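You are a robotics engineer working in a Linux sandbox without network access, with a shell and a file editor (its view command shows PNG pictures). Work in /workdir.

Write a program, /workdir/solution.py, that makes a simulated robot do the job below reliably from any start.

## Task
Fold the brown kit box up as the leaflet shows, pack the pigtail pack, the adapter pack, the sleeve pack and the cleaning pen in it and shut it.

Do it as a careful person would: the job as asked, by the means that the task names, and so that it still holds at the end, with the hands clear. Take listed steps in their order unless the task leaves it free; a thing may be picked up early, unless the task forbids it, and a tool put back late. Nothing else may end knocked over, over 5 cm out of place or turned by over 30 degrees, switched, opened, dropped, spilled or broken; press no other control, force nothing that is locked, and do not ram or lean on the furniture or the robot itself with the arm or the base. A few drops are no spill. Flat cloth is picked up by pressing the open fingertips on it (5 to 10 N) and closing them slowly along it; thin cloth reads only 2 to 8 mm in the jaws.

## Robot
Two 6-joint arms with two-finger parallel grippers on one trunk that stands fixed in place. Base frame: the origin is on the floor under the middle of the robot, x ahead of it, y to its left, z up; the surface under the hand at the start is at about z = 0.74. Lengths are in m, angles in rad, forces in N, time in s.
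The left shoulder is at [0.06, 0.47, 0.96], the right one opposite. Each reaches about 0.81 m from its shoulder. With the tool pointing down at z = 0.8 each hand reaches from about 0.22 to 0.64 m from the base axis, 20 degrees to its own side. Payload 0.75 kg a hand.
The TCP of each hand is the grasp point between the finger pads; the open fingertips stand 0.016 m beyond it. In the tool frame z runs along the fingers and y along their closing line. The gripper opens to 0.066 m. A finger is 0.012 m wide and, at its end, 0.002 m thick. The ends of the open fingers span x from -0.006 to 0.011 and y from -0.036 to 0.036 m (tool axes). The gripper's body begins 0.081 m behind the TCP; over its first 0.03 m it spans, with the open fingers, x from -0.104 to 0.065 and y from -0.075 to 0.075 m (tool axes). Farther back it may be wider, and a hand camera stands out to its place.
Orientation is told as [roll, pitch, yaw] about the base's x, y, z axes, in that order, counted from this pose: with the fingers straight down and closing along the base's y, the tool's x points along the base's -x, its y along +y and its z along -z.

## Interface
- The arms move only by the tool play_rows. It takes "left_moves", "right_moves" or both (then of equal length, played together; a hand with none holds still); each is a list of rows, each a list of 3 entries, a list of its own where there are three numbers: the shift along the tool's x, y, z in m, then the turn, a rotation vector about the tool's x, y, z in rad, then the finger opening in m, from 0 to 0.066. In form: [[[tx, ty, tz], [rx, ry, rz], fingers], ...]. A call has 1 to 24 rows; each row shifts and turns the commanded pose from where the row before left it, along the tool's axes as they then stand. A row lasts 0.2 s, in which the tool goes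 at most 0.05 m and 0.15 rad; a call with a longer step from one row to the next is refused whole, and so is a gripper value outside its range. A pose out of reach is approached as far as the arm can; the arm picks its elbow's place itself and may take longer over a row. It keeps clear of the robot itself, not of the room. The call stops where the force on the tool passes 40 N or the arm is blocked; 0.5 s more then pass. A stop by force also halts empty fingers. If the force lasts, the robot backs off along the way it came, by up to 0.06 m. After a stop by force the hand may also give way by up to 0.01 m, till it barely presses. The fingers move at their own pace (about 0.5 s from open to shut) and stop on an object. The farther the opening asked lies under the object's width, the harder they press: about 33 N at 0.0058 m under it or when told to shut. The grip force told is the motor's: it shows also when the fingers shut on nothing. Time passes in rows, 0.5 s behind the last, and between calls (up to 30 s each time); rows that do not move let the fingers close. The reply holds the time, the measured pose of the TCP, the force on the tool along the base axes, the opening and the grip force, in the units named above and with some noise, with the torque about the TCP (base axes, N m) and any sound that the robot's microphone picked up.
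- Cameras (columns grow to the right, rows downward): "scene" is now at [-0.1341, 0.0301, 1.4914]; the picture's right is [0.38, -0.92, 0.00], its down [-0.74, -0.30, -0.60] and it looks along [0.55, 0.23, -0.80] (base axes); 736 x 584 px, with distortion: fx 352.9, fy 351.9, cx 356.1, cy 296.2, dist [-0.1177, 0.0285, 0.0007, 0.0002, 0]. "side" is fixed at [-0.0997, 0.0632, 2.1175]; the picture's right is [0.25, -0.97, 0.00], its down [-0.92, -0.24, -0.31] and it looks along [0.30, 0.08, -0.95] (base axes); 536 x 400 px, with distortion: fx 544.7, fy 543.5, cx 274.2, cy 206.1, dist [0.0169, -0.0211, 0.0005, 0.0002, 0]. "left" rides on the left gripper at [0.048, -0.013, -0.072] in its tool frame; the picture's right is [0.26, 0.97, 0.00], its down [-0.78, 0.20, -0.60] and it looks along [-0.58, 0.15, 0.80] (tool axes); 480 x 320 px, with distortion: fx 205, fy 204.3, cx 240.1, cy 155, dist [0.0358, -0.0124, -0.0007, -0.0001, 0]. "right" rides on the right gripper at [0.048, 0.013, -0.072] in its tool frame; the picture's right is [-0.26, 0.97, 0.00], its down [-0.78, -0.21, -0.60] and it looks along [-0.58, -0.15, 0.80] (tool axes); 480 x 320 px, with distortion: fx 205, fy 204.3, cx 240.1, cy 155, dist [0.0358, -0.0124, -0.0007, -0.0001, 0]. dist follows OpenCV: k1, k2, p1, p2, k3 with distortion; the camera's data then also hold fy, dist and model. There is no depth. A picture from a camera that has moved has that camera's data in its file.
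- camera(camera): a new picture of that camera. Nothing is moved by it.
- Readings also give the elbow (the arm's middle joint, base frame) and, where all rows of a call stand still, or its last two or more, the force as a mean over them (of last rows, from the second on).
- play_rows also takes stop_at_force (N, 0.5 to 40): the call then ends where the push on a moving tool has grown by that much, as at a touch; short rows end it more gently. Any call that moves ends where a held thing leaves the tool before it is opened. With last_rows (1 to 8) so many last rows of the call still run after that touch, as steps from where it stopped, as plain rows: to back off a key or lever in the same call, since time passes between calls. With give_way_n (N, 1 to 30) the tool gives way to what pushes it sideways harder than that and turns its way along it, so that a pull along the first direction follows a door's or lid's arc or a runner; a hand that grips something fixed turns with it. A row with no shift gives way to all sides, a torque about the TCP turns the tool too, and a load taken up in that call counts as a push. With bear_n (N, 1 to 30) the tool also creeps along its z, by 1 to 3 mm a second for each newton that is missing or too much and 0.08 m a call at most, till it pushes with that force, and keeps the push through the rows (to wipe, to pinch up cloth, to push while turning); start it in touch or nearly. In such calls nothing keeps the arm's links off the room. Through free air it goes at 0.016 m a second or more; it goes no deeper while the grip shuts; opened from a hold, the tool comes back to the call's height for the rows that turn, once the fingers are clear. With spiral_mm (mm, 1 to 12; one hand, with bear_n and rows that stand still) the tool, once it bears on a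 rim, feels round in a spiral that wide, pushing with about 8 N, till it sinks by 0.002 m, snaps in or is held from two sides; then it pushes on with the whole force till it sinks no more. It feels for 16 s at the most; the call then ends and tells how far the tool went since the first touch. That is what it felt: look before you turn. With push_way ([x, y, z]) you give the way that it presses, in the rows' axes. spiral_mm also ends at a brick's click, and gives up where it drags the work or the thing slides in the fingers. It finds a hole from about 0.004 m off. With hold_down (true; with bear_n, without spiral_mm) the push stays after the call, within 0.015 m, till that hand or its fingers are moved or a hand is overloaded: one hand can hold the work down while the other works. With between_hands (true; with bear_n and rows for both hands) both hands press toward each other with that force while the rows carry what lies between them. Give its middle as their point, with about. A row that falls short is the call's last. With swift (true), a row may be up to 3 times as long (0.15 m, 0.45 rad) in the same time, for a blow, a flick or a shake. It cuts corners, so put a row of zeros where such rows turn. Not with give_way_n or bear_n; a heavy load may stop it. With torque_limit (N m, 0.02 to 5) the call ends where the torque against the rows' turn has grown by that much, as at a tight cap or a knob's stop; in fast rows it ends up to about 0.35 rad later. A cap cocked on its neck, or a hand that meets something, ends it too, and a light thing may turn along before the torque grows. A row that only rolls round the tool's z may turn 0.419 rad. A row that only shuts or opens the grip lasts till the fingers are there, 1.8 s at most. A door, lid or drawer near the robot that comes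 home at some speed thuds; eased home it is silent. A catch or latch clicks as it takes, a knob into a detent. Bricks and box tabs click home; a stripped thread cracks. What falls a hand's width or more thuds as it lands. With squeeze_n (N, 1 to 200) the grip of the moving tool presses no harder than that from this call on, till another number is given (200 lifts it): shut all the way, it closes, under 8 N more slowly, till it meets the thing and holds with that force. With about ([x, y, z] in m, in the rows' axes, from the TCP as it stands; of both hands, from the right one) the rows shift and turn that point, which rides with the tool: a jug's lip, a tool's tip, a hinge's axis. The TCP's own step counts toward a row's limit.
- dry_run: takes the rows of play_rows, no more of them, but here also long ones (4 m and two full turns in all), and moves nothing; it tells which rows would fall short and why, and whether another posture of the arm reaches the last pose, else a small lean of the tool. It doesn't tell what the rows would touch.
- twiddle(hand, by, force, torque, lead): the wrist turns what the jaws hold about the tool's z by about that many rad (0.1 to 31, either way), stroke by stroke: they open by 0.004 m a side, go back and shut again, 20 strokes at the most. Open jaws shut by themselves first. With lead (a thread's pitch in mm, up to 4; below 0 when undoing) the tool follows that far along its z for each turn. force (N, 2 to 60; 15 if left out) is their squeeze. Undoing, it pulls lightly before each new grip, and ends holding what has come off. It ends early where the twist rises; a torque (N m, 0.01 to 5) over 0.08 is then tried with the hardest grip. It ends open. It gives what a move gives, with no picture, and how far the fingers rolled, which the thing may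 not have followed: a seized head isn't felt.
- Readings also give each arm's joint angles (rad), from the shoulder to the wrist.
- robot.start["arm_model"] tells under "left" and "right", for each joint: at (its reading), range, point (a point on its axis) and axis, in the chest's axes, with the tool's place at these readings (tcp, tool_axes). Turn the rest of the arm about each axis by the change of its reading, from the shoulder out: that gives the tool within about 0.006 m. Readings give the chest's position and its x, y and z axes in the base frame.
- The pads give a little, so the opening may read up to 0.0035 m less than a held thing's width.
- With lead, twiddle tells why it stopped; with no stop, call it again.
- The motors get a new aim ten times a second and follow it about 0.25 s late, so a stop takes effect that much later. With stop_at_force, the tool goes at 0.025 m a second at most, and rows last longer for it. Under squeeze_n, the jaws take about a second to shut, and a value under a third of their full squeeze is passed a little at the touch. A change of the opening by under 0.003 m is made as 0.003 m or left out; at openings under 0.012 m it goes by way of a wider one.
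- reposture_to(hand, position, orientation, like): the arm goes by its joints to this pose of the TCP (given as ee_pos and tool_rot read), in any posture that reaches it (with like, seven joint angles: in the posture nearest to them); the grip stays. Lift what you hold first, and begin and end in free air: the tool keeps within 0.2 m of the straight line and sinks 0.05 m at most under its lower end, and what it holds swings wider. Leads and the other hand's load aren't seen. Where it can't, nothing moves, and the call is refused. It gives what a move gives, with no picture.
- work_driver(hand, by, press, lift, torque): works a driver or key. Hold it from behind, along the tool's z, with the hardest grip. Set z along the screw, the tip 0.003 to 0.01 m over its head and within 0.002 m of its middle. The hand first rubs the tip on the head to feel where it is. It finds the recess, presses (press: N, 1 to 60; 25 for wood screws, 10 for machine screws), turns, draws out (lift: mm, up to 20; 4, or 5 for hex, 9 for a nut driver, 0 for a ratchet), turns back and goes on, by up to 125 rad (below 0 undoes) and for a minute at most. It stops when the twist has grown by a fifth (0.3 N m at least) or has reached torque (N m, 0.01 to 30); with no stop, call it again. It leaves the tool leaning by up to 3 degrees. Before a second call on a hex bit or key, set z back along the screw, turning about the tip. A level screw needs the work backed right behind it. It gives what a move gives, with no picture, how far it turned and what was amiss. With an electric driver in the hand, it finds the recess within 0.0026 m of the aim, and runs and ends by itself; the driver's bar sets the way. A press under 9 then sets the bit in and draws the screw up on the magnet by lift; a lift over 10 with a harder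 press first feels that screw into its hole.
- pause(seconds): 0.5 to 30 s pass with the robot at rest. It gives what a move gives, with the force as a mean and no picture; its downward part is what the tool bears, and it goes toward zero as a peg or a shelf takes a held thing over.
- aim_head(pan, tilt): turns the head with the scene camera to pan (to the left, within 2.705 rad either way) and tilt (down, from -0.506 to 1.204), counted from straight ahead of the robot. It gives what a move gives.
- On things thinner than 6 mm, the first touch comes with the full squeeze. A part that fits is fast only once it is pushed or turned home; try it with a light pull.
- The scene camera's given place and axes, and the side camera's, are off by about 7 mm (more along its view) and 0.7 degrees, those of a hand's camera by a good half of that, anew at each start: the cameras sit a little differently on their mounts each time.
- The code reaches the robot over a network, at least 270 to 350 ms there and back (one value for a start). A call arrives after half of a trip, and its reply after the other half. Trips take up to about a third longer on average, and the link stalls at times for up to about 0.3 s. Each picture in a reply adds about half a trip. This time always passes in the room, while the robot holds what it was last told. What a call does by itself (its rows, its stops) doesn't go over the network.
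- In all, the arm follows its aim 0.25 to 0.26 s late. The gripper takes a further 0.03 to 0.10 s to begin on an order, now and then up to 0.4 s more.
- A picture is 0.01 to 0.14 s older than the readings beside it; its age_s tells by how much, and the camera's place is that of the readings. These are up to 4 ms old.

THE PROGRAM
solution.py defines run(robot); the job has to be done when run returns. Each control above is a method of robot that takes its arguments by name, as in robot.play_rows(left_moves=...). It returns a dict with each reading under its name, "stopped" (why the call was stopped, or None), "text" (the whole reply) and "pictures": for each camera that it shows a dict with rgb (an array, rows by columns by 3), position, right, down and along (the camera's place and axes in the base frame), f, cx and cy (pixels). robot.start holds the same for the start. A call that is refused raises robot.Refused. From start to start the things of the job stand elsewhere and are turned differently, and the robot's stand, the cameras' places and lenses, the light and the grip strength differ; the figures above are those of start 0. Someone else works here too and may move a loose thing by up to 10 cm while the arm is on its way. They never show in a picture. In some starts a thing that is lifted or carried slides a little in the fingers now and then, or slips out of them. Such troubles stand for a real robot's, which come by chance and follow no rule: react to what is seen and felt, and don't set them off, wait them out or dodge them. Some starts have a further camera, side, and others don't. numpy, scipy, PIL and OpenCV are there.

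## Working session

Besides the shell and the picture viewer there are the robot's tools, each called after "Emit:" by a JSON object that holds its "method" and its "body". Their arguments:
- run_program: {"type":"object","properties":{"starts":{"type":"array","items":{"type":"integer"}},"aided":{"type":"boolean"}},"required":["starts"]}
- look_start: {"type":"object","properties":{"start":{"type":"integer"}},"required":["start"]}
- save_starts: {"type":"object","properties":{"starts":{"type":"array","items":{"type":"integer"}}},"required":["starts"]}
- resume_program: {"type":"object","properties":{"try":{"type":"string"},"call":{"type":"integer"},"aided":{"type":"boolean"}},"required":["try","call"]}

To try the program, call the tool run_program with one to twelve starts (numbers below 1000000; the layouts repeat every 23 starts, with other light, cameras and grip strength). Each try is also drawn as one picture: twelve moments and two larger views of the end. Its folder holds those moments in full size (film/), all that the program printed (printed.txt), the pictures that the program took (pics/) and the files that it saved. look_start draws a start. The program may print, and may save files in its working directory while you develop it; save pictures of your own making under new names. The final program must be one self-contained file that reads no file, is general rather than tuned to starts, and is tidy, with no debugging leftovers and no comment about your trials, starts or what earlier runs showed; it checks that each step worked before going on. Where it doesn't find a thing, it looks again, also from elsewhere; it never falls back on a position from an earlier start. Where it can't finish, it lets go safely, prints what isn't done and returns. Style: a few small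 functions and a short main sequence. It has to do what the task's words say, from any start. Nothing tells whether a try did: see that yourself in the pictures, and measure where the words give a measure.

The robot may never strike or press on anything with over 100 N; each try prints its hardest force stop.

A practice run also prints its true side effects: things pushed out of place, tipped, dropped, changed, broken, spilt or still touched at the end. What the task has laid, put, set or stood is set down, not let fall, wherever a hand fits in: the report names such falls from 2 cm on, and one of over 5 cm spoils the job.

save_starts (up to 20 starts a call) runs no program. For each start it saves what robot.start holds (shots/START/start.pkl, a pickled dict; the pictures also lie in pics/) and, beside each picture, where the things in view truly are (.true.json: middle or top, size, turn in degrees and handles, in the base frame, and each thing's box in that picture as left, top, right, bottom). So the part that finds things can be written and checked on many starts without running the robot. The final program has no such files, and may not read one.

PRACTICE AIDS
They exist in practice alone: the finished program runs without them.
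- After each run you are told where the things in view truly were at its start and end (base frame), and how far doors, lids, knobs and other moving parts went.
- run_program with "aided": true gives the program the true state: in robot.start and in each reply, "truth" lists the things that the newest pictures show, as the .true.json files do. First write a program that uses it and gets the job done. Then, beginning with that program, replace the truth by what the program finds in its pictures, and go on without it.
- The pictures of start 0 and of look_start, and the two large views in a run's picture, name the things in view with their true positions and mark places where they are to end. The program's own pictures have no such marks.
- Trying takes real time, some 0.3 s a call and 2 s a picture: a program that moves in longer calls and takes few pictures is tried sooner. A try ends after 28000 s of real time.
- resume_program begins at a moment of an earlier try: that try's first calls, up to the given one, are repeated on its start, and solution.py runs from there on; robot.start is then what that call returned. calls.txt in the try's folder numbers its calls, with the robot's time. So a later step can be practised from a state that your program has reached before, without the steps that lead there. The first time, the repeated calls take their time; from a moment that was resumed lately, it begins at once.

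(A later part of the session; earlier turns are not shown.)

Emit:
{"method": "run_program", "body": {"starts": [175,176,177,178,179,180,181,182,183,184,185,234]}}

```text
start 175: the program ran to its end; ended at 1396 s after 683 calls; force stops 1, the hardest at 40 N; side effects: none; picture: runs/123_start175/film.png
truly, at the start (base frame, m): brown kit box middle [0.359, 0.162, 0.741], turned 22.0 degrees; pigtail pack middle [0.554, -0.081, 0.75], turned -41.0 degrees; brown kit box inside top [0.359, 0.164, 0.743], turned 22.0 degrees; adapter pack middle [0.574, -0.198, 0.751], turned -153.0 degrees; sleeve pack middle [0.44, -0.16, 0.749], turned -132.0 degrees; cleaning pen middle [0.247, -0.277, 0.749], turned -76.0 degrees; brown kit box front wall middle [0.403, 0.052, 0.741], turned to -0.0 degrees (shut 90.0, open 0.0); brown kit box left front ear middle [0.293, 0.01, 0.741], turned to -0.0 degrees (shut 90.0, open 0.0); brown kit box wall top middle [0.414, 0.025, 0.741], turned to -0.0 degrees (shut 90.0, open 0.0); brown kit box left side middle [0.249, 0.119, 0.741], turned to 0.0 degrees (shut 90.0, open 0.0); brown kit box inner wall middle [0.424, -0.003, 0.741], turned to -0.0 degrees (shut 90.0, open 0.0); brown kit box right front ear middle [0.512, 0.096, 0.741], turned to -0.0 degrees (shut 90.0, open 0.0); brown kit box right side middle [0.469, 0.206, 0.741], turned to 0.0 degrees (shut 90.0, open 0.0); brown kit box back wall middle [0.316, 0.272, 0.741], turned to -0.0 degrees (shut 90.0, open 0.0); brown kit box left back ear middle [0.206, 0.228, 0.741], turned to 0.0 degrees (shut 90.0, open 0.0); brown kit box right back ear middle [0.426, 0.315, 0.741], turned to 0.0 degrees (shut 90.0, open 0.0)
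truly, at the end (base frame, m): brown kit box middle [0.371, -0.103, 0.741], turned 1.0 degrees; pigtail pack middle [0.336, -0.131, 0.753], turned -90.0 degrees; brown kit box inside top [0.371, -0.101, 0.743], turned 1.0 degrees; adapter pack middle [0.338, -0.061, 0.754], turned -90.0 degrees; sleeve pack middle [0.416, -0.137, 0.752], turned -90.0 degrees; cleaning pen middle [0.38, -0.083, 0.752], turned -90.0 degrees; brown kit box wall top middle [0.372, -0.192, 0.795], turned to 88.7 degrees (shut 90.0, open 0.0); brown kit box left front ear middle [0.309, -0.192, 0.768], turned to 89.6 degrees (shut 90.0, open 0.0); brown kit box front wall middle [0.372, -0.195, 0.768], turned to 89.5 degrees (shut 90.0, open 0.0); brown kit box lid flap middle [0.372, -0.183, 0.773], turned to 87.4 degrees (shut 90.0, open 0.0); brown kit box inner wall middle [0.372, -0.188, 0.769], turned to 90.6 degrees (shut 90.0, open 0.0); brown kit box right front ear middle [0.434, -0.191, 0.768], turned to 89.6 degrees (shut 90.0, open 0.0); brown kit box left lid wing middle [0.285, -0.1, 0.774], turned to 93.4 degrees (shut 90.0, open 0.0); brown kit box left side middle [0.279, -0.104, 0.768], turned to 89.3 degrees (shut 90.0, open 0.0); brown kit box lid middle [0.371, -0.096, 0.795], turned to 92.3 degrees (shut 90.0, open 0.0)
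truly, parts that move: brown kit box front wall turns from 90 (shut) to 0 (open) degrees: -0 at the start, -0.1 to 91.5 on the way, 89.5 at the end; brown kit box left front ear turns from 90 (shut) to 0 (open) degrees: -0 at the start, -8.1 to 112.9 on the way, 89.6 at the end; brown kit box wall top turns from 90 (shut) to 0 (open) degrees: -0 at the start, -1.5 to 97.3 on the way, 88.7 at the end; brown kit box left side turns from 90 (shut) to 0 (open) degrees: 0 at the start, 0 to 139.3 on the way, 89.3 at the end; brown kit box inner wall turns from 90 (shut) to 0 (open) degrees: -0 at the start, -0.2 to 110.2 on the way, 90.6 at the end; brown kit box right front ear turns from 90 (shut) to 0 (open) degrees: -0 at the start, -1.4 to 116.5 on the way, 89.6 at the end; brown kit box right side turns from 90 (shut) to 0 (open) degrees: 0 at the start, 0 to 135.2 on the way, 89.3 at the end; brown kit box back wall turns from 90 (shut) to 0 (open) degrees: -0 at the start, -0.8 to 90.4 on the way, 87.6 at the end
done

start 176: the program ran to its end; ended at 1092 s after 527 calls; force stops 2, the hardest at 40 N; side effects: none; picture: runs/123_start176/film.png
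truly, at the start (base frame, m): brown kit box middle [0.378, 0.188, 0.741], turned 29.0 degrees; pigtail pack middle [0.578, -0.051, 0.75], turned -79.0 degrees; brown kit box inside top [0.377, 0.19, 0.743], turned 29.0 degrees; adapter pack middle [0.428, -0.15, 0.751], turned -95.0 degrees; sleeve pack middle [0.339, -0.141, 0.749], turned -64.0 degrees; cleaning pen middle [0.248, -0.008, 0.749], turned 79.0 degrees; brown kit box front wall middle [0.435, 0.085, 0.741], turned to -0.0 degrees (shut 90.0, open 0.0); brown kit box left side middle [0.274, 0.131, 0.741], turned to 0.0 degrees (shut 90.0, open 0.0); brown kit box wall top middle [0.449, 0.058, 0.741], turned to -0.0 degrees (shut 90.0, open 0.0); brown kit box right side middle [0.481, 0.245, 0.741], turned to 0.0 degrees (shut 90.0, open 0.0); brown kit box left front ear middle [0.331, 0.028, 0.741], turned to -0.0 degrees (shut 90.0, open 0.0); brown kit box back wall middle [0.321, 0.292, 0.741], turned to -0.0 degrees (shut 90.0, open 0.0); brown kit box inner wall middle [0.463, 0.033, 0.741], turned to -0.0 degrees (shut 90.0, open 0.0); brown kit box right front ear middle [0.538, 0.142, 0.741], turned to -0.0 degrees (shut 90.0, open 0.0); brown kit box left back ear middle [0.218, 0.234, 0.741], turned to 0.0 degrees (shut 90.0, open 0.0); brown kit box right back ear middle [0.425, 0.348, 0.741], turned to 0.0 degrees (shut 90.0, open 0.0)
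truly, at the end (base frame, m): brown kit box middle [0.368, 0.21, 0.742], turned -24.0 degrees; pigtail pack middle [0.578, -0.051, 0.75], turned -79.0 degrees; brown kit box inside top [0.368, 0.211, 0.743], turned -24.0 degrees; adapter pack middle [0.428, -0.15, 0.751], turned -95.0 degrees; sleeve pack middle [0.507, -0.135, 0.749], turned -91.0 degrees; cleaning pen middle [0.295, -0.194, 0.749], turned 135.0 degrees; brown kit box left back ear middle [0.341, 0.32, 0.775], turned to 87.2 degrees (shut 90.0, open 0.0); brown kit box left side middle [0.278, 0.25, 0.767], turned to 74.8 degrees (shut 90.0, open 0.0); brown kit box left front ear middle [0.264, 0.152, 0.775], turned to 75.7 degrees (shut 90.0, open 0.0); brown kit box left lid wing middle [0.366, 0.468, 0.742], turned to 0.1 degrees (shut 90.0, open 0.0); brown kit box inner wall middle [0.326, 0.117, 0.802], turned to 64.2 degrees (shut 90.0, open 0.0); brown kit box back wall middle [0.416, 0.317, 0.742], turned to -0.1 degrees (shut 90.0, open 0.0); brown kit box right back ear middle [0.468, 0.262, 0.775], turned to 88.8 degrees (shut 90.0, open 0.0); brown kit box wall top middle [0.316, 0.096, 0.786], turned to 37.6 degrees (shut 90.0, open 0.0); brown kit box lid middle [0.463, 0.42, 0.741], turned to 0.0 degrees (shut 90.0, open 0.0); brown kit box front wall middle [0.323, 0.111, 0.762], turned to 51.4 degrees (shut 90.0, open 0.0)
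truly, parts that move: brown kit box front wall turns from 90 (shut) to 0 (open) degrees: -0 at the start, -0.5 to 93.1 on the way, 51.4 at the end; brown kit box left side turns from 90 (shut) to 0 (open) degrees: 0 at the start, 0 to 137.2 on the way, 74.8 at the end; brown kit box wall top turns from 90 (shut) to 0 (open) degrees: -0 at the start, -0.1 to 82.3 on the way, 37.6 at the end; brown kit box right side turns from 90 (shut) to 0 (open) degrees: 0 at the start, 0 to 134.8 on the way, 74.8 at the end; brown kit box left front ear turns from 90 (shut) to 0 (open) degrees: -0 at the start, -4.6 to 117.6 on the way, 75.7 at the end; brown kit box back wall turns from 90 (shut) to 0 (open) degrees: -0 at the start, -0.7 to 1.2 on the way, -0.1 at the end; brown kit box inner wall turns from 90 (shut) to 0 (open) degrees: -0 at the start, -0.1 to 120 on the way, 64.2 at the end; brown kit box right front ear turns from 90 (shut) to 0 (open) degrees: -0 at the start, -1.1 to 112.8 on the way, 75.7 at the end
Could not lock the front wall: the left hand was stopped: stopped in row 14 (left hand): the force on the tool passed its limit at 40 N (the readings are from after the stop); the commanded pose is now the measured one.
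Could not lock the front wall: the front wall does not stay up.
Could not lock the front wall: the front wall does not stay up.
Could not lock the front wall: the front wall does not stay up.
NOT DONE lock_front

start 177: the program ran to its end; ended at 717 s after 355 calls; force stops 3, the hardest at 40 N; side effects: kit box roll is still touched; kit box left dust is still touched; picture: runs/123_start177/film.png
truly, at the start (base frame, m): brown kit box middle [0.315, 0.001, 0.741], turned 33.0 degrees; pigtail pack middle [0.495, -0.264, 0.75], turned -128.0 degrees; brown kit box inside top [0.314, 0.002, 0.743], turned 33.0 degrees; adapter pack middle [0.395, -0.274, 0.751], turned 164.0 degrees; sleeve pack middle [0.306, -0.285, 0.749], turned 156.0 degrees; cleaning pen middle [0.225, -0.226, 0.749], turned -98.0 degrees; brown kit box left side middle [0.215, -0.063, 0.741], turned to 0.0 degrees (shut 90.0, open 0.0); brown kit box front wall middle [0.379, -0.099, 0.741], turned to -0.0 degrees (shut 90.0, open 0.0); brown kit box back wall middle [0.251, 0.1, 0.741], turned to -0.0 degrees (shut 90.0, open 0.0); brown kit box left front ear middle [0.279, -0.162, 0.741], turned to -0.0 degrees (shut 90.0, open 0.0); brown kit box wall top middle [0.395, -0.124, 0.741], turned to -0.0 degrees (shut 90.0, open 0.0); brown kit box left back ear middle [0.152, 0.036, 0.741], turned to 0.0 degrees (shut 90.0, open 0.0); brown kit box right side middle [0.414, 0.064, 0.741], turned to 0.0 degrees (shut 90.0, open 0.0); brown kit box inner wall middle [0.411, -0.149, 0.741], turned to -0.0 degrees (shut 90.0, open 0.0); brown kit box right front ear middle [0.478, -0.035, 0.741], turned to -0.0 degrees (shut 90.0, open 0.0); brown kit box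 right back ear middle [0.351, 0.163, 0.741], turned to 0.0 degrees (shut 90.0, open 0.0)
truly, at the end (base frame, m): brown kit box middle [0.31, -0.335, 0.973], turned 16.0 degrees; pigtail pack middle [0.495, -0.264, 0.75], turned -128.0 degrees; brown kit box inside top [0.31, -0.333, 0.972], turned 16.0 degrees; adapter pack middle [0.395, -0.274, 0.751], turned 164.0 degrees; sleeve pack middle [0.306, -0.285, 0.749], turned 156.0 degrees; cleaning pen middle [0.225, -0.226, 0.749], turned -98.0 degrees; brown kit box wall top middle [0.292, -0.369, 1.068], turned to 89.6 degrees (shut 90.0, open 0.0); brown kit box inner wall middle [0.302, -0.382, 1.048], turned to 89.6 degrees (shut 90.0, open 0.0); brown kit box front wall middle [0.302, -0.388, 1.052], turned to 89.5 degrees (shut 90.0, open 0.0); brown kit box left front ear middle [0.244, -0.401, 1.033], turned to 89.6 degrees (shut 90.0, open 0.0); brown kit box right front ear middle [0.36, -0.369, 1.067], turned to 89.6 degrees (shut 90.0, open 0.0); brown kit box left side middle [0.215, -0.343, 0.967], turned to 89.2 degrees (shut 90.0, open 0.0); brown kit box right side middle [0.386, -0.295, 1.016], turned to 89.2 degrees (shut 90.0, open 0.0); brown kit box left back ear middle [0.24, -0.268, 0.915], turned to 87.1 degrees (shut 90.0, open 0.0); brown kit box right back ear middle [0.356, -0.236, 0.95], turned to 89.9 degrees (shut 90.0, open 0.0); brown kit box back wall middle [0.307, -0.245, 0.896], turned to 3.9 degrees (shut 90.0, open 0.0)
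truly, parts that move: brown kit box left side turns from 90 (shut) to 0 (open) degrees: 0 at the start, 0 to 139 on the way, 89.2 at the end; brown kit box front wall turns from 90 (shut) to 0 (open) degrees: -0 at the start, -0.1 to 93.6 on the way, 89.5 at the end; brown kit box back wall turns from 90 (shut) to 0 (open) degrees: -0 at the start, -1 to 3.9 on the way, 3.9 at the end; brown kit box left front ear turns from 90 (shut) to 0 (open) degrees: -0 at the start, -7.5 to 111.5 on the way, 89.6 at the end; brown kit box wall top turns from 90 (shut) to 0 (open) degrees: -0 at the start, -0.2 to 96.1 on the way, 89.6 at the end; brown kit box left back ear turns from 90 (shut) to 0 (open) degrees: 0 at the start, -7.5 to 167.7 on the way, 87.1 at the end; brown kit box right side turns from 90 (shut) to 0 (open) degrees: 0 at the start, 0 to 135.2 on the way, 89.2 at the end; brown kit box inner wall turns from 90 (shut) to 0 (open) degrees: -0 at the start, -0.2 to 111 on the way, 89.6 at the end
Could not lock the front wall: the front wall does not stay up.
Could not lock the front wall: the left hand does not reach the box.
Could not lock the front wall: the left hand does not reach the box.
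Could not lock the front wall: the left hand does not reach the box.
NOT DONE lock_front

start 178: the program ran to its end; ended at 1333 s after 652 calls; force stops 0; side effects: none; picture: runs/123_start178/film.png
truly, at the start (base frame, m): brown kit box middle [0.394, 0.193, 0.741], turned 7.0 degrees; pigtail pack middle [0.543, -0.183, 0.75], turned -88.0 degrees; brown kit box inside top [0.393, 0.195, 0.743], turned 7.0 degrees; adapter pack middle [0.51, -0.056, 0.751], turned -81.0 degrees; sleeve pack middle [0.407, -0.178, 0.749], turned -158.0 degrees; cleaning pen middle [0.24, -0.053, 0.749], turned -89.0 degrees; brown kit box left side middle [0.276, 0.18, 0.741], turned to 0.0 degrees (shut 90.0, open 0.0); brown kit box left front ear middle [0.29, 0.063, 0.741], turned to -0.0 degrees (shut 90.0, open 0.0); brown kit box front wall middle [0.407, 0.076, 0.741], turned to -0.0 degrees (shut 90.0, open 0.0); brown kit box wall top middle [0.411, 0.046, 0.741], turned to -0.0 degrees (shut 90.0, open 0.0); brown kit box inner wall middle [0.414, 0.017, 0.741], turned to -0.0 degrees (shut 90.0, open 0.0); brown kit box left back ear middle [0.263, 0.297, 0.741], turned to 0.0 degrees (shut 90.0, open 0.0); brown kit box back wall middle [0.38, 0.311, 0.741], turned to -0.0 degrees (shut 90.0, open 0.0); brown kit box right front ear middle [0.524, 0.09, 0.741], turned to -0.0 degrees (shut 90.0, open 0.0); brown kit box right side middle [0.511, 0.207, 0.741], turned to 0.0 degrees (shut 90.0, open 0.0); brown kit box right back ear middle [0.497, 0.324, 0.741], turned to 0.0 degrees (shut 90.0, open 0.0)
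truly, at the end (base frame, m): brown kit box middle [0.37, -0.109, 0.741], turned 2.0 degrees; pigtail pack middle [0.337, -0.139, 0.753], turned -88.0 degrees; brown kit box inside top [0.37, -0.107, 0.743], turned 2.0 degrees; adapter pack middle [0.334, -0.059, 0.754], turned -92.0 degrees; sleeve pack middle [0.418, -0.142, 0.752], turned -88.0 degrees; cleaning pen middle [0.381, -0.081, 0.752], turned -88.0 degrees; brown kit box wall top middle [0.374, -0.197, 0.794], turned to 93.0 degrees (shut 90.0, open 0.0); brown kit box left front ear middle [0.312, -0.199, 0.768], turned to 89.6 degrees (shut 90.0, open 0.0); brown kit box front wall middle [0.374, -0.2, 0.768], turned to 89.5 degrees (shut 90.0, open 0.0); brown kit box lid flap middle [0.374, -0.189, 0.772], turned to 87.3 degrees (shut 90.0, open 0.0); brown kit box inner wall middle [0.374, -0.193, 0.768], turned to 86.3 degrees (shut 90.0, open 0.0); brown kit box left lid wing middle [0.285, -0.108, 0.774], turned to 93.5 degrees (shut 90.0, open 0.0); brown kit box left side middle [0.279, -0.112, 0.768], turned to 89.5 degrees (shut 90.0, open 0.0); brown kit box right front ear middle [0.436, -0.194, 0.768], turned to 89.6 degrees (shut 90.0, open 0.0); brown kit box lid middle [0.37, -0.101, 0.794], turned to 92.4 degrees (shut 90.0, open 0.0)
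truly, parts that move: brown kit box left side turns from 90 (shut) to 0 (open) degrees: 0 at the start, 0 to 138.5 on the way, 89.5 at the end; brown kit box left front ear turns from 90 (shut) to 0 (open) degrees: -0 at the start, -6.7 to 116.1 on the way, 89.6 at the end; brown kit box front wall turns from 90 (shut) to 0 (open) degrees: -0 at the start, -0.1 to 91.1 on the way, 89.5 at the end; brown kit box wall top turns from 90 (shut) to 0 (open) degrees: -0 at the start, -0.1 to 110.2 on the way, 93 at the end; brown kit box inner wall turns from 90 (shut) to 0 (open) degrees: -0 at the start, -0 to 110.1 on the way, 86.3 at the end; brown kit box left back ear turns from 90 (shut) to 0 (open) degrees: 0 at the start, -6.7 to 165.2 on the way, 89.5 at the end; brown kit box back wall turns from 90 (shut) to 0 (open) degrees: -0 at the start, -2.2 to 90.4 on the way, 87.6 at the end; brown kit box right front ear turns from 90 (shut) to 0 (open) degrees: -0 at the start, -1.4 to 118.6 on the way, 89.6 at the end
done

start 179: the program ran to its end; ended at 1333 s after 638 calls; force stops 1, the hardest at 40 N; side effects: none; picture: runs/123_start179/film.png
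truly, at the start (base frame, m): brown kit box middle [0.326, 0.26, 0.741], turned -12.0 degrees; pigtail pack middle [0.436, -0.112, 0.75], turned 100.0 degrees; brown kit box inside top [0.326, 0.261, 0.743], turned -12.0 degrees; adapter pack middle [0.461, 0.004, 0.751], turned -71.0 degrees; sleeve pack middle [0.232, -0.023, 0.749], turned 168.0 degrees; cleaning pen middle [0.266, -0.146, 0.749], turned 127.0 degrees; brown kit box front wall middle [0.302, 0.144, 0.741], turned to -0.0 degrees (shut 90.0, open 0.0); brown kit box right side middle [0.441, 0.236, 0.741], turned to 0.0 degrees (shut 90.0, open 0.0); brown kit box right front ear middle [0.418, 0.121, 0.741], turned to -0.0 degrees (shut 90.0, open 0.0); brown kit box wall top middle [0.296, 0.115, 0.741], turned to -0.0 degrees (shut 90.0, open 0.0); brown kit box inner wall middle [0.29, 0.086, 0.741], turned to -0.0 degrees (shut 90.0, open 0.0); brown kit box left side middle [0.21, 0.283, 0.741], turned to 0.0 degrees (shut 90.0, open 0.0); brown kit box back wall middle [0.349, 0.376, 0.741], turned to -0.0 degrees (shut 90.0, open 0.0); brown kit box left front ear middle [0.186, 0.168, 0.741], turned to -0.0 degrees (shut 90.0, open 0.0); brown kit box right back ear middle [0.465, 0.351, 0.741], turned to 0.0 degrees (shut 90.0, open 0.0); brown kit box left back ear middle [0.234, 0.399, 0.741], turned to 0.0 degrees (shut 90.0, open 0.0)
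truly, at the end (base frame, m): brown kit box middle [0.372, -0.097, 0.741], turned 5.0 degrees; adapter pack middle [0.336, -0.049, 0.754], turned -86.0 degrees; sleeve pack middle [0.416, -0.129, 0.752], turned 94.0 degrees; cleaning pen middle [0.38, -0.058, 0.752], turned 94.0 degrees; brown kit box wall top middle [0.38, -0.186, 0.794], turned to 90.6 degrees (shut 90.0, open 0.0); brown kit box left front ear middle [0.317, -0.191, 0.768], turned to 89.6 degrees (shut 90.0, open 0.0); brown kit box front wall middle [0.38, -0.189, 0.768], turned to 89.5 degrees (shut 90.0, open 0.0); brown kit box lid flap middle [0.379, -0.177, 0.772], turned to 87.2 degrees (shut 90.0, open 0.0); brown kit box inner wall middle [0.379, -0.182, 0.768], turned to 88.6 degrees (shut 90.0, open 0.0); brown kit box left lid wing middle [0.286, -0.101, 0.773], turned to 93.3 degrees (shut 90.0, open 0.0); brown kit box left side middle [0.28, -0.105, 0.768], turned to 89.3 degrees (shut 90.0, open 0.0); brown kit box right front ear middle [0.442, -0.18, 0.768], turned to 89.6 degrees (shut 90.0, open 0.0); brown kit box lid middle [0.371, -0.09, 0.794], turned to 92.5 degrees (shut 90.0, open 0.0)
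truly, parts that move: brown kit box front wall turns from 90 (shut) to 0 (open) degrees: -0 at the start, -0 to 90.5 on the way, 89.5 at the end; brown kit box right side turns from 90 (shut) to 0 (open) degrees: 0 at the start, 0 to 134.8 on the way, 89.3 at the end; brown kit box right front ear turns from 90 (shut) to 0 (open) degrees: -0 at the start, -1.2 to 115.5 on the way, 89.6 at the end; brown kit box wall top turns from 90 (shut) to 0 (open) degrees: -0 at the start, -0.1 to 111.4 on the way, 90.6 at the end; brown kit box inner wall turns from 90 (shut) to 0 (open) degrees: -0 at the start, -1.1 to 109.7 on the way, 88.6 at the end; brown kit box left side turns from 90 (shut) to 0 (open) degrees: 0 at the start, 0 to 139.3 on the way, 89.3 at the end; brown kit box back wall turns from 90 (shut) to 0 (open) degrees: -0 at the start, -1.3 to 90.4 on the way, 87.6 at the end; brown kit box left front ear turns from 90 (shut) to 0 (open) degrees: -0 at the start, -8.1 to 118.3 on the way, 89.6 at the end
done

start 180: the program ran to its end; ended at 1232 s after 606 calls; force stops 1, the hardest at 40 N; side effects: none; picture: runs/123_start180/film.png
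truly, at the start (base frame, m): brown kit box middle [0.372, 0.156, 0.741], turned 9.0 degrees; pigtail pack middle [0.601, -0.181, 0.75], turned -88.0 degrees; brown kit box inside top [0.372, 0.158, 0.743], turned 9.0 degrees; adapter pack middle [0.521, -0.093, 0.751], turned -91.0 degrees; sleeve pack middle [0.381, -0.241, 0.749], turned 167.0 degrees; cleaning pen middle [0.428, -0.13, 0.749], turned 6.0 degrees; brown kit box left side middle [0.255, 0.137, 0.741], turned to 0.0 degrees (shut 90.0, open 0.0); brown kit box inner wall middle [0.4, -0.019, 0.741], turned to -0.0 degrees (shut 90.0, open 0.0); brown kit box front wall middle [0.391, 0.039, 0.741], turned to -0.0 degrees (shut 90.0, open 0.0); brown kit box left front ear middle [0.274, 0.021, 0.741], turned to -0.0 degrees (shut 90.0, open 0.0); brown kit box back wall middle [0.353, 0.273, 0.741], turned to -0.0 degrees (shut 90.0, open 0.0); brown kit box left back ear middle [0.236, 0.253, 0.741], turned to 0.0 degrees (shut 90.0, open 0.0); brown kit box wall top middle [0.396, 0.01, 0.741], turned to -0.0 degrees (shut 90.0, open 0.0); brown kit box right side middle [0.488, 0.175, 0.741], turned to 0.0 degrees (shut 90.0, open 0.0); brown kit box right front ear middle [0.507, 0.059, 0.741], turned to -0.0 degrees (shut 90.0, open 0.0); brown kit box right back ear middle [0.469, 0.291, 0.741], turned to 0.0 degrees (shut 90.0, open 0.0)
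truly, at the end (base frame, m): brown kit box middle [0.374, -0.096, 0.741], turned 3.0 degrees; pigtail pack middle [0.335, -0.122, 0.753], turned -87.0 degrees; brown kit box inside top [0.374, -0.094, 0.743], turned 3.0 degrees; adapter pack middle [0.335, -0.055, 0.754], turned -87.0 degrees; sleeve pack middle [0.417, -0.123, 0.752], turned 92.0 degrees; cleaning pen middle [0.381, -0.053, 0.752], turned 92.0 degrees; brown kit box wall top middle [0.378, -0.184, 0.794], turned to 91.3 degrees (shut 90.0, open 0.0); brown kit box left front ear middle [0.316, -0.187, 0.768], turned to 89.6 degrees (shut 90.0, open 0.0); brown kit box front wall middle [0.378, -0.187, 0.768], turned to 89.5 degrees (shut 90.0, open 0.0); brown kit box inner wall middle [0.378, -0.18, 0.768], turned to 88.0 degrees (shut 90.0, open 0.0); brown kit box lid flap middle [0.378, -0.176, 0.771], turned to 86.8 degrees (shut 90.0, open 0.0); brown kit box right front ear middle [0.44, -0.181, 0.768], turned to 89.6 degrees (shut 90.0, open 0.0); brown kit box left lid wing middle [0.288, -0.096, 0.773], turned to 93.8 degrees (shut 90.0, open 0.0); brown kit box left side middle [0.282, -0.1, 0.768], turned to 89.4 degrees (shut 90.0, open 0.0); brown kit box lid middle [0.373, -0.088, 0.794], turned to 92.9 degrees (shut 90.0, open 0.0)
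truly, parts that move: brown kit box left side turns from 90 (shut) to 0 (open) degrees: 0 at the start, 0 to 138.9 on the way, 89.4 at the end; brown kit box inner wall turns from 90 (shut) to 0 (open) degrees: -0 at the start, -0.2 to 110.7 on the way, 88 at the end; brown kit box front wall turns from 90 (shut) to 0 (open) degrees: -0 at the start, -0.8 to 94.9 on the way, 89.5 at the end; brown kit box left front ear turns from 90 (shut) to 0 (open) degrees: -0 at the start, -7.3 to 114.5 on the way, 89.6 at the end; brown kit box back wall turns from 90 (shut) to 0 (open) degrees: -0 at the start, -1.9 to 90.5 on the way, 87.7 at the end; brown kit box left back ear turns from 90 (shut) to 0 (open) degrees: 0 at the start, -7.3 to 168 on the way, 89.5 at the end; brown kit box wall top turns from 90 (shut) to 0 (open) degrees: -0 at the start, -0.2 to 92 on the way, 91.3 at the end; brown kit box right side turns from 90 (shut) to 0 (open) degrees: 0 at the start, 0 to 135.3 on the way, 89.4 at the end
done

start 181: the program ran to its end; ended at 2503 s after 1279 calls; force stops 1, the hardest at 40 N; side effects: none; picture: runs/123_start181/film.png
truly, at the start (base frame, m): brown kit box middle [0.302, 0.184, 0.741], turned 17.0 degrees; pigtail pack middle [0.436, -0.204, 0.75], turned 178.0 degrees; brown kit box inside top [0.301, 0.186, 0.743], turned 17.0 degrees; adapter pack middle [0.484, -0.047, 0.751], turned 163.0 degrees; sleeve pack middle [0.235, -0.113, 0.749], turned -51.0 degrees; cleaning pen middle [0.321, -0.085, 0.749], turned -51.0 degrees; leaflet middle [0.619, 0.261, 0.873], turned -100.0 degrees; brown kit box right side middle [0.415, 0.219, 0.741], turned to 0.0 degrees (shut 90.0, open 0.0); brown kit box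 right back ear middle [0.38, 0.331, 0.741], turned to 0.0 degrees (shut 90.0, open 0.0); brown kit box right front ear middle [0.449, 0.107, 0.741], turned to -0.0 degrees (shut 90.0, open 0.0); brown kit box back wall middle [0.267, 0.298, 0.741], turned to -0.0 degrees (shut 90.0, open 0.0); brown kit box right lid wing middle [0.336, 0.441, 0.741], turned to 0.0 degrees (shut 90.0, open 0.0); brown kit box front wall middle [0.336, 0.071, 0.741], turned to -0.0 degrees (shut 90.0, open 0.0); brown kit box left front ear middle [0.223, 0.038, 0.741], turned to -0.0 degrees (shut 90.0, open 0.0); brown kit box lid middle [0.234, 0.406, 0.741], turned to 0.0 degrees (shut 90.0, open 0.0); brown kit box inner wall middle [0.354, 0.015, 0.741], turned to -0.0 degrees (shut 90.0, open 0.0)
truly, at the end (base frame, m): brown kit box middle [0.376, -0.114, 0.741], turned 0.0 degrees; pigtail pack middle [0.341, -0.128, 0.753], turned 85.0 degrees; brown kit box inside top [0.376, -0.112, 0.743], turned 0.0 degrees; adapter pack middle [0.346, -0.057, 0.754], turned 87.0 degrees; sleeve pack middle [0.416, -0.141, 0.752], turned -93.0 degrees; cleaning pen middle [0.383, -0.099, 0.752], turned -92.0 degrees; brown kit box lid flap middle [0.377, 0.216, 0.76], turned to 58.3 degrees (shut 90.0, open 0.0); brown kit box wall top middle [0.375, -0.202, 0.794], turned to 92.5 degrees (shut 90.0, open 0.0); brown kit box left front ear middle [0.313, -0.202, 0.768], turned to 89.6 degrees (shut 90.0, open 0.0); brown kit box front wall middle [0.375, -0.205, 0.768], turned to 89.5 degrees (shut 90.0, open 0.0); brown kit box inner wall middle [0.375, -0.198, 0.768], turned to 86.7 degrees (shut 90.0, open 0.0); brown kit box left lid wing middle [0.269, 0.122, 0.743], turned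 to 4.5 degrees (shut 90.0, open 0.0); brown kit box right front ear middle [0.438, -0.202, 0.768], turned to 89.6 degrees (shut 90.0, open 0.0); brown kit box lid middle [0.377, 0.118, 0.741], turned to 0.0 degrees (shut 90.0, open 0.0); brown kit box left side middle [0.284, -0.113, 0.768], turned to 89.5 degrees (shut 90.0, open 0.0); brown kit box right lid wing middle [0.462, 0.121, 0.762], turned to 93.7 degrees (shut 90.0, open 0.0)
truly, parts that move: brown kit box right side turns from 90 (shut) to 0 (open) degrees: 0 at the start, 0 to 135.1 on the way, 89.5 at the end; brown kit box right back ear turns from 90 (shut) to 0 (open) degrees: 0 at the start, -1.3 to 171.7 on the way, 88.8 at the end; brown kit box right front ear turns from 90 (shut) to 0 (open) degrees: -0 at the start, -1.3 to 121.9 on the way, 89.6 at the end; brown kit box back wall turns from 90 (shut) to 0 (open) degrees: -0 at the start, -2 to 0.1 on the way, -0 at the end; brown kit box right lid wing turns from 90 (shut) to 0 (open) degrees: 0 at the start, 0 to 172 on the way, 93.7 at the end; brown kit box front wall turns from 90 (shut) to 0 (open) degrees: -0 at the start, -0.1 to 90.8 on the way, 89.5 at the end; brown kit box left front ear turns from 90 (shut) to 0 (open) degrees: -0 at the start, -5.7 to 112.9 on the way, 89.6 at the end; brown kit box lid turns from 90 (shut) to 0 (open) degrees: 0 at the start, -0.1 to 0.1 on the way, 0 at the end
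Could not fold the near wing: the near wing could not be lifted.
Could not fold the near wing: the near wing could not be lifted.
Could not fold the near wing: the near wing could not be lifted.
Could not fold the near wing: the near wing could not be lifted.
NOT DONE near_wing

start 182: the program ran to its end; ended at 1190 s after 582 calls; force stops 1, the hardest at 40 N; side effects: none; picture: runs/123_start182/film.png
truly, at the start (base frame, m): brown kit box middle [0.351, 0.104, 0.741], turned 30.0 degrees; pigtail pack middle [0.627, -0.14, 0.75], turned -125.0 degrees; brown kit box inside top [0.35, 0.106, 0.743], turned 30.0 degrees; adapter pack middle [0.491, -0.155, 0.751], turned -27.0 degrees; sleeve pack middle [0.238, -0.246, 0.749], turned 4.0 degrees; cleaning pen middle [0.375, -0.203, 0.749], turned 151.0 degrees; brown kit box left side middle [0.249, 0.045, 0.741], turned to 0.0 degrees (shut 90.0, open 0.0); brown kit box left front ear middle [0.308, -0.056, 0.741], turned to -0.0 degrees (shut 90.0, open 0.0); brown kit box left back ear middle [0.19, 0.147, 0.741], turned to 0.0 degrees (shut 90.0, open 0.0); brown kit box front wall middle [0.41, 0.002, 0.741], turned to -0.0 degrees (shut 90.0, open 0.0); brown kit box back wall middle [0.292, 0.207, 0.741], turned to -0.0 degrees (shut 90.0, open 0.0); brown kit box wall top middle [0.425, -0.024, 0.741], turned to -0.0 degrees (shut 90.0, open 0.0); brown kit box inner wall middle [0.44, -0.049, 0.741], turned to -0.0 degrees (shut 90.0, open 0.0); brown kit box right side middle [0.453, 0.164, 0.741], turned to 0.0 degrees (shut 90.0, open 0.0); brown kit box right front ear middle [0.512, 0.062, 0.741], turned to -0.0 degrees (shut 90.0, open 0.0); brown kit box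 right back ear middle [0.394, 0.265, 0.741], turned to 0.0 degrees (shut 90.0, open 0.0)
truly, at the end (base frame, m): brown kit box middle [0.372, -0.103, 0.741], turned 2.0 degrees; pigtail pack middle [0.335, -0.134, 0.753], turned -88.0 degrees; brown kit box inside top [0.372, -0.101, 0.743], turned 2.0 degrees; adapter pack middle [0.334, -0.057, 0.754], turned -88.0 degrees; sleeve pack middle [0.417, -0.131, 0.752], turned -89.0 degrees; cleaning pen middle [0.38, -0.065, 0.752], turned 91.0 degrees; brown kit box wall top middle [0.375, -0.192, 0.794], turned to 91.0 degrees (shut 90.0, open 0.0); brown kit box left front ear middle [0.313, -0.194, 0.768], turned to 89.6 degrees (shut 90.0, open 0.0); brown kit box front wall middle [0.376, -0.195, 0.768], turned to 89.5 degrees (shut 90.0, open 0.0); brown kit box lid flap middle [0.375, -0.183, 0.772], turned to 87.3 degrees (shut 90.0, open 0.0); brown kit box inner wall middle [0.375, -0.188, 0.768], turned to 88.2 degrees (shut 90.0, open 0.0); brown kit box right front ear middle [0.438, -0.189, 0.768], turned to 89.6 degrees (shut 90.0, open 0.0); brown kit box left lid wing middle [0.287, -0.102, 0.774], turned to 93.5 degrees (shut 90.0, open 0.0); brown kit box left side middle [0.281, -0.106, 0.768], turned to 89.3 degrees (shut 90.0, open 0.0); brown kit box lid middle [0.372, -0.096, 0.794], turned to 92.4 degrees (shut 90.0, open 0.0)
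truly, parts that move: brown kit box left side turns from 90 (shut) to 0 (open) degrees: 0 at the start, 0 to 139.6 on the way, 89.3 at the end; brown kit box left front ear turns from 90 (shut) to 0 (open) degrees: -0 at the start, -8.7 to 115.6 on the way, 89.6 at the end; brown kit box left back ear turns from 90 (shut) to 0 (open) degrees: 0 at the start, -8.7 to 167.1 on the way, 89.5 at the end; brown kit box front wall turns from 90 (shut) to 0 (open) degrees: -0 at the start, -0.1 to 91.1 on the way, 89.5 at the end; brown kit box back wall turns from 90 (shut) to 0 (open) degrees: -0 at the start, -1.9 to 90.4 on the way, 87.6 at the end; brown kit box wall top turns from 90 (shut) to 0 (open) degrees: -0 at the start, -0.2 to 107.7 on the way, 91 at the end; brown kit box inner wall turns from 90 (shut) to 0 (open) degrees: -0 at the start, -0.2 to 110.3 on the way, 88.2 at the end; brown kit box right side turns from 90 (shut) to 0 (open) degrees: 0 at the start, 0 to 134.6 on the way, 89.3 at the end
done

start 183: the program ran to its end; ended at 1375 s after 679 calls; force stops 1, the hardest at 40 N; side effects: none; picture: runs/123_start183/film.png
truly, at the start (base frame, m): brown kit box middle [0.314, 0.131, 0.741], turned -14.0 degrees; pigtail pack middle [0.517, 0.057, 0.75], turned -16.0 degrees; brown kit box inside top [0.315, 0.132, 0.743], turned -14.0 degrees; adapter pack middle [0.507, -0.03, 0.751], turned 19.0 degrees; sleeve pack middle [0.311, -0.098, 0.749], turned 164.0 degrees; cleaning pen middle [0.383, -0.191, 0.749], turned -33.0 degrees; brown kit box inner wall middle [0.272, -0.042, 0.741], turned to -0.0 degrees (shut 90.0, open 0.0); brown kit box right front ear middle [0.401, -0.012, 0.741], turned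 to -0.0 degrees (shut 90.0, open 0.0); brown kit box back wall middle [0.342, 0.246, 0.741], turned to -0.0 degrees (shut 90.0, open 0.0); brown kit box right side middle [0.429, 0.103, 0.741], turned to 0.0 degrees (shut 90.0, open 0.0); brown kit box left side middle [0.199, 0.159, 0.741], turned to 0.0 degrees (shut 90.0, open 0.0); brown kit box wall top middle [0.279, -0.013, 0.741], turned to -0.0 degrees (shut 90.0, open 0.0); brown kit box front wall middle [0.286, 0.016, 0.741], turned to -0.0 degrees (shut 90.0, open 0.0); brown kit box right back ear middle [0.457, 0.217, 0.741], turned to 0.0 degrees (shut 90.0, open 0.0); brown kit box left back ear middle [0.228, 0.273, 0.741], turned to 0.0 degrees (shut 90.0, open 0.0); brown kit box lid middle [0.369, 0.355, 0.741], turned to 0.0 degrees (shut 90.0, open 0.0)
truly, at the end (base frame, m): brown kit box middle [0.375, -0.098, 0.741], turned 1.0 degrees; pigtail pack middle [0.34, -0.122, 0.753], turned -91.0 degrees; brown kit box inside top [0.375, -0.096, 0.743], turned 1.0 degrees; adapter pack middle [0.34, -0.053, 0.754], turned 89.0 degrees; sleeve pack middle [0.42, -0.132, 0.752], turned 90.0 degrees; cleaning pen middle [0.382, -0.076, 0.752], turned -91.0 degrees; brown kit box wall top middle [0.376, -0.186, 0.794], turned to 90.9 degrees (shut 90.0, open 0.0); brown kit box left front ear middle [0.314, -0.187, 0.768], turned to 89.6 degrees (shut 90.0, open 0.0); brown kit box front wall middle [0.376, -0.189, 0.768], turned to 89.5 degrees (shut 90.0, open 0.0); brown kit box lid flap middle [0.376, -0.178, 0.772], turned to 87.2 degrees (shut 90.0, open 0.0); brown kit box inner wall middle [0.376, -0.182, 0.768], turned to 88.3 degrees (shut 90.0, open 0.0); brown kit box right front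 ear middle [0.439, -0.185, 0.768], turned to 89.6 degrees (shut 90.0, open 0.0); brown kit box left lid wing middle [0.289, -0.095, 0.773], turned to 93.4 degrees (shut 90.0, open 0.0); brown kit box left side middle [0.283, -0.099, 0.768], turned to 89.3 degrees (shut 90.0, open 0.0); brown kit box lid middle [0.375, -0.091, 0.794], turned to 92.5 degrees (shut 90.0, open 0.0)
truly, parts that move: brown kit box inner wall turns from 90 (shut) to 0 (open) degrees: -0 at the start, -0.2 to 112.8 on the way, 88.3 at the end; brown kit box right front ear turns from 90 (shut) to 0 (open) degrees: -0 at the start, -1.2 to 116.3 on the way, 89.6 at the end; brown kit box back wall turns from 90 (shut) to 0 (open) degrees: -0 at the start, -0.4 to 90.5 on the way, 87.6 at the end; brown kit box right side turns from 90 (shut) to 0 (open) degrees: 0 at the start, 0 to 134.8 on the way, 89.3 at the end; brown kit box left side turns from 90 (shut) to 0 (open) degrees: 0 at the start, 0 to 137.9 on the way, 89.3 at the end; brown kit box wall top turns from 90 (shut) to 0 (open) degrees: -0 at the start, -0.2 to 91.1 on the way, 90.9 at the end; brown kit box front wall turns from 90 (shut) to 0 (open) degrees: -0 at the start, -0.1 to 95.7 on the way, 89.5 at the end; brown kit box right back ear turns from 90 (shut) to 0 (open) degrees: 0 at the start, -1.1 to 168.8 on the way, 89.5 at the end
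done

start 184: the program ran to its end; ended at 1316 s after 641 calls; force stops 2, the hardest at 40 N; side effects: none; picture: runs/123_start184/film.png
truly, at the start (base frame, m): brown kit box middle [0.378, 0.22, 0.741], turned -21.0 degrees; pigtail pack middle [0.481, -0.012, 0.75], turned -12.0 degrees; brown kit box inside top [0.379, 0.221, 0.743], turned -21.0 degrees; adapter pack middle [0.443, -0.103, 0.751], turned 118.0 degrees; sleeve pack middle [0.244, -0.035, 0.749], turned -13.0 degrees; cleaning pen middle [0.29, -0.108, 0.749], turned 3.0 degrees; brown kit box back wall middle [0.42, 0.33, 0.741], turned to -0.0 degrees (shut 90.0, open 0.0); brown kit box right back ear middle [0.53, 0.287, 0.741], turned to 0.0 degrees (shut 90.0, open 0.0); brown kit box lid middle [0.461, 0.436, 0.741], turned to 0.0 degrees (shut 90.0, open 0.0); brown kit box left back ear middle [0.31, 0.371, 0.741], turned to 0.0 degrees (shut 90.0, open 0.0); brown kit box right side middle [0.488, 0.177, 0.741], turned to 0.0 degrees (shut 90.0, open 0.0); brown kit box right lid wing middle [0.562, 0.4, 0.741], turned to 0.0 degrees (shut 90.0, open 0.0); brown kit box left side middle [0.268, 0.262, 0.741], turned to 0.0 degrees (shut 90.0, open 0.0); brown kit box left lid wing middle [0.361, 0.477, 0.741], turned to 0.0 degrees (shut 90.0, open 0.0); brown kit box inner wall middle [0.315, 0.054, 0.741], turned to -0.0 degrees (shut 90.0, open 0.0); brown kit box wall top middle [0.325, 0.081, 0.741], turned to -0.0 degrees (shut 90.0, open 0.0)
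truly, at the end (base frame, m): brown kit box middle [0.377, -0.098, 0.741], turned 3.0 degrees; pigtail pack middle [0.342, -0.123, 0.753], turned -89.0 degrees; brown kit box inside top [0.377, -0.096, 0.743], turned 3.0 degrees; adapter pack middle [0.341, -0.049, 0.754], turned 92.0 degrees; sleeve pack middle [0.419, -0.127, 0.752], turned -88.0 degrees; cleaning pen middle [0.385, -0.065, 0.752], turned 91.0 degrees; brown kit box wall top middle [0.381, -0.186, 0.795], turned to 88.1 degrees (shut 90.0, open 0.0); brown kit box left front ear middle [0.319, -0.189, 0.768], turned to 89.6 degrees (shut 90.0, open 0.0); brown kit box front wall middle [0.381, -0.189, 0.768], turned to 89.5 degrees (shut 90.0, open 0.0); brown kit box lid flap middle [0.381, -0.178, 0.773], turned to 87.4 degrees (shut 90.0, open 0.0); brown kit box inner wall middle [0.381, -0.182, 0.769], turned to 91.1 degrees (shut 90.0, open 0.0); brown kit box right front ear middle [0.444, -0.183, 0.768], turned to 89.6 degrees (shut 90.0, open 0.0); brown kit box left lid wing middle [0.291, -0.098, 0.774], turned to 93.7 degrees (shut 90.0, open 0.0); brown kit box left side middle [0.285, -0.102, 0.768], turned to 89.3 degrees (shut 90.0, open 0.0); brown kit box lid middle [0.376, -0.09, 0.795], turned to 92.3 degrees (shut 90.0, open 0.0)
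truly, parts that move: brown kit box back wall turns from 90 (shut) to 0 (open) degrees: -0 at the start, -2 to 90.4 on the way, 87.6 at the end; brown kit box right back ear turns from 90 (shut) to 0 (open) degrees: 0 at the start, -1.4 to 169.8 on the way, 89.5 at the end; brown kit box lid turns from 90 (shut) to 0 (open) degrees: 0 at the start, -1.1 to 92.3 on the way, 92.3 at the end; brown kit box left back ear turns from 90 (shut) to 0 (open) degrees: 0 at the start, -7.7 to 168.7 on the way, 89.5 at the end; brown kit box right side turns from 90 (shut) to 0 (open) degrees: 0 at the start, 0 to 135 on the way, 89.3 at the end; brown kit box right lid wing turns from 90 (shut) to 0 (open) degrees: 0 at the start, 0 to 172 on the way, 93.6 at the end; brown kit box left side turns from 90 (shut) to 0 (open) degrees: 0 at the start, 0 to 139.1 on the way, 89.3 at the end; brown kit box left lid wing turns from 90 (shut) to 0 (open) degrees: 0 at the start, 0 to 172 on the way, 93.7 at the end
done

start 185: the program ran to its end; ended at 1351 s after 646 calls; force stops 2, the hardest at 40 N; side effects: none; picture: runs/123_start185/film.png
truly, at the start (base frame, m): brown kit box middle [0.419, 0.138, 0.741], turned -15.0 degrees; pigtail pack middle [0.556, -0.209, 0.75], turned 132.0 degrees; brown kit box inside top [0.42, 0.14, 0.743], turned -15.0 degrees; adapter pack middle [0.514, -0.115, 0.751], turned -15.0 degrees; sleeve pack middle [0.373, -0.144, 0.749], turned -89.0 degrees; cleaning pen middle [0.264, -0.143, 0.749], turned -105.0 degrees; brown kit box left side middle [0.305, 0.169, 0.741], turned to 0.0 degrees (shut 90.0, open 0.0); brown kit box left front ear middle [0.275, 0.055, 0.741], turned to -0.0 degrees (shut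 90.0, open 0.0); brown kit box front wall middle [0.389, 0.024, 0.741], turned to -0.0 degrees (shut 90.0, open 0.0); brown kit box wall top middle [0.381, -0.005, 0.741], turned to -0.0 degrees (shut 90.0, open 0.0); brown kit box inner wall middle [0.374, -0.033, 0.741], turned to -0.0 degrees (shut 90.0, open 0.0); brown kit box left back ear middle [0.335, 0.282, 0.741], turned to 0.0 degrees (shut 90.0, open 0.0); brown kit box back wall middle [0.449, 0.253, 0.741], turned to -0.0 degrees (shut 90.0, open 0.0); brown kit box right side middle [0.534, 0.108, 0.741], turned to 0.0 degrees (shut 90.0, open 0.0); brown kit box right front ear middle [0.503, -0.005, 0.741], turned to -0.0 degrees (shut 90.0, open 0.0); brown kit box right back ear middle [0.563, 0.222, 0.741], turned to 0.0 degrees (shut 90.0, open 0.0)
truly, at the end (base frame, m): brown kit box middle [0.382, -0.1, 0.741], turned 2.0 degrees; pigtail pack middle [0.346, -0.127, 0.753], turned 90.0 degrees; brown kit box inside top [0.381, -0.099, 0.743], turned 2.0 degrees; adapter pack middle [0.347, -0.059, 0.754], turned 90.0 degrees; sleeve pack middle [0.428, -0.131, 0.752], turned -89.0 degrees; cleaning pen middle [0.389, -0.081, 0.752], turned -89.0 degrees; brown kit box wall top middle [0.385, -0.189, 0.795], turned to 86.4 degrees (shut 90.0, open 0.0); brown kit box left front ear middle [0.323, -0.191, 0.768], turned to 89.6 degrees (shut 90.0, open 0.0); brown kit box front wall middle [0.385, -0.192, 0.768], turned to 89.5 degrees (shut 90.0, open 0.0); brown kit box inner wall middle [0.385, -0.185, 0.769], turned to 92.8 degrees (shut 90.0, open 0.0); brown kit box lid flap middle [0.385, -0.181, 0.77], turned to 86.8 degrees (shut 90.0, open 0.0); brown kit box right front ear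 middle [0.448, -0.186, 0.768], turned to 89.6 degrees (shut 90.0, open 0.0); brown kit box left lid wing middle [0.296, -0.1, 0.773], turned to 93.8 degrees (shut 90.0, open 0.0); brown kit box left side middle [0.29, -0.104, 0.768], turned to 89.4 degrees (shut 90.0, open 0.0); brown kit box lid middle [0.381, -0.093, 0.793], turned to 93.0 degrees (shut 90.0, open 0.0)
truly, parts that move: brown kit box left side turns from 90 (shut) to 0 (open) degrees: 0 at the start, 0 to 137.4 on the way, 89.4 at the end; brown kit box left front ear turns from 90 (shut) to 0 (open) degrees: -0 at the start, -4.7 to 117.1 on the way, 89.6 at the end; brown kit box front wall turns from 90 (shut) to 0 (open) degrees: -0 at the start, -0 to 91.5 on the way, 89.5 at the end; brown kit box wall top turns from 90 (shut) to 0 (open) degrees: -0 at the start, -0.2 to 101.5 on the way, 86.4 at the end; brown kit box inner wall turns from 90 (shut) to 0 (open) degrees: -0 at the start, -0.2 to 110.6 on the way, 92.8 at the end; brown kit box left back ear turns from 90 (shut) to 0 (open) degrees: 0 at the start, -4.7 to 165.2 on the way, 89.6 at the end; brown kit box back wall turns from 90 (shut) to 0 (open) degrees: -0 at the start, -0.5 to 90.5 on the way, 87.7 at the end; brown kit box right side turns from 90 (shut) to 0 (open) degrees: 0 at the start, 0 to 134.1 on the way, 89.4 at the end
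done

start 234: the program ran to its end; ended at 1553 s after 815 calls; force stops 2, the hardest at 40 N; side effects: kit cleaner on the floor; kit box left side is still touched; picture: runs/123_start234/film.png
truly, at the start (base frame, m): brown kit box middle [0.272, 0.097, 0.741], turned 32.0 degrees; pigtail pack middle [0.601, 0.156, 0.75], turned 158.0 degrees; brown kit box inside top [0.271, 0.099, 0.743], turned 32.0 degrees; adapter pack middle [0.544, -0.006, 0.751], turned 178.0 degrees; sleeve pack middle [0.568, -0.161, 0.749], turned 116.0 degrees; cleaning pen middle [0.45, -0.175, 0.749], turned -73.0 degrees; brown kit box right side middle [0.372, 0.16, 0.741], turned to 0.0 degrees (shut 90.0, open 0.0); brown kit box right back ear middle [0.309, 0.259, 0.741], turned to 0.0 degrees (shut 90.0, open 0.0); brown kit box inner wall middle [0.366, -0.053, 0.741], turned to -0.0 degrees (shut 90.0, open 0.0); brown kit box back wall middle [0.209, 0.197, 0.741], turned to -0.0 degrees (shut 90.0, open 0.0); brown kit box right front ear middle [0.434, 0.06, 0.741], turned to -0.0 degrees (shut 90.0, open 0.0); brown kit box wall top middle [0.35, -0.028, 0.741], turned to -0.0 degrees (shut 90.0, open 0.0); brown kit box front wall middle [0.335, -0.003, 0.741], turned to -0.0 degrees (shut 90.0, open 0.0); brown kit box left front ear middle [0.234, -0.065, 0.741], turned to -0.0 degrees (shut 90.0, open 0.0); brown kit box left side middle [0.172, 0.034, 0.741], turned to 0.0 degrees (shut 90.0, open 0.0); leaflet middle [0.424, 0.419, 0.873], turned -36.0 degrees
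truly, at the end (base frame, m): brown kit box middle [0.299, 0.064, 0.742], turned 15.0 degrees; pigtail pack middle [0.601, 0.156, 0.75], turned 158.0 degrees; brown kit box inside top [0.298, 0.066, 0.743], turned 15.0 degrees; adapter pack middle [0.55, -0.273, 0.751], turned 177.0 degrees; sleeve pack middle [0.59, -0.167, 0.749], turned 90.0 degrees; cleaning pen middle [1.07, -0.718, 0.009], turned 150.0 degrees; leaflet middle [0.436, 0.436, 0.873], turned -40.0 degrees; brown kit box lid flap middle [0.213, 0.393, 0.742], turned to 0.4 degrees (shut 90.0, open 0.0); brown kit box lid middle [0.24, 0.288, 0.741], turned to -0.0 degrees (shut 90.0, open 0.0); brown kit box right lid wing middle [0.343, 0.319, 0.742], turned to 0.1 degrees (shut 90.0, open 0.0); brown kit box right back ear middle [0.368, 0.204, 0.766], turned to -0.9 degrees (shut 90.0, open 0.0); brown kit box left back ear middle [0.208, 0.134, 0.774], turned to 85.9 degrees (shut 90.0, open 0.0); brown kit box back wall middle [0.269, 0.179, 0.742], turned to 0.0 degrees (shut 90.0, open 0.0); brown kit box inner wall middle [0.344, -0.108, 0.742], turned to 0.0 degrees (shut 90.0, open 0.0); brown kit box right side middle [0.398, 0.09, 0.766], turned to 66.0 degrees (shut 90.0, open 0.0); brown kit box left front ear middle [0.255, -0.051, 0.774], turned to 66.4 degrees (shut 90.0, open 0.0)
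truly, parts that move: brown kit box right side turns from 90 (shut) to 0 (open) degrees: 0 at the start, 0 to 135.6 on the way, 66 at the end; brown kit box right back ear turns from 90 (shut) to 0 (open) degrees: 0 at the start, -1.8 to 0.1 on the way, -0.9 at the end; brown kit box inner wall turns from 90 (shut) to 0 (open) degrees: -0 at the start, -0 to 0.3 on the way, 0 at the end; brown kit box back wall turns from 90 (shut) to 0 (open) degrees: -0 at the start, -0.1 to 0.1 on the way, 0 at the end; brown kit box right front ear turns from 90 (shut) to 0 (open) degrees: -0 at the start, -1.8 to 121.8 on the way, 62.5 at the end; brown kit box wall top turns from 90 (shut) to 0 (open) degrees: -0 at the start, -0.2 to -0 on the way, -0 at the end; brown kit box front wall turns from 90 (shut) to 0 (open) degrees: -0 at the start, -0.4 to 0.2 on the way, 0 at the end; brown kit box left front ear turns from 90 (shut) to 0 (open) degrees: -0 at the start, -3.7 to 123.5 on the way, 66.4 at the end
Could not fold the ears in: the box could not be slid.
Could not fold the ears in: the box could not be slid.
Could not fold the ears in: the box could not be slid.
Could not fold the ears in: the box could not be slid.
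NOT DONE fold_ears
```

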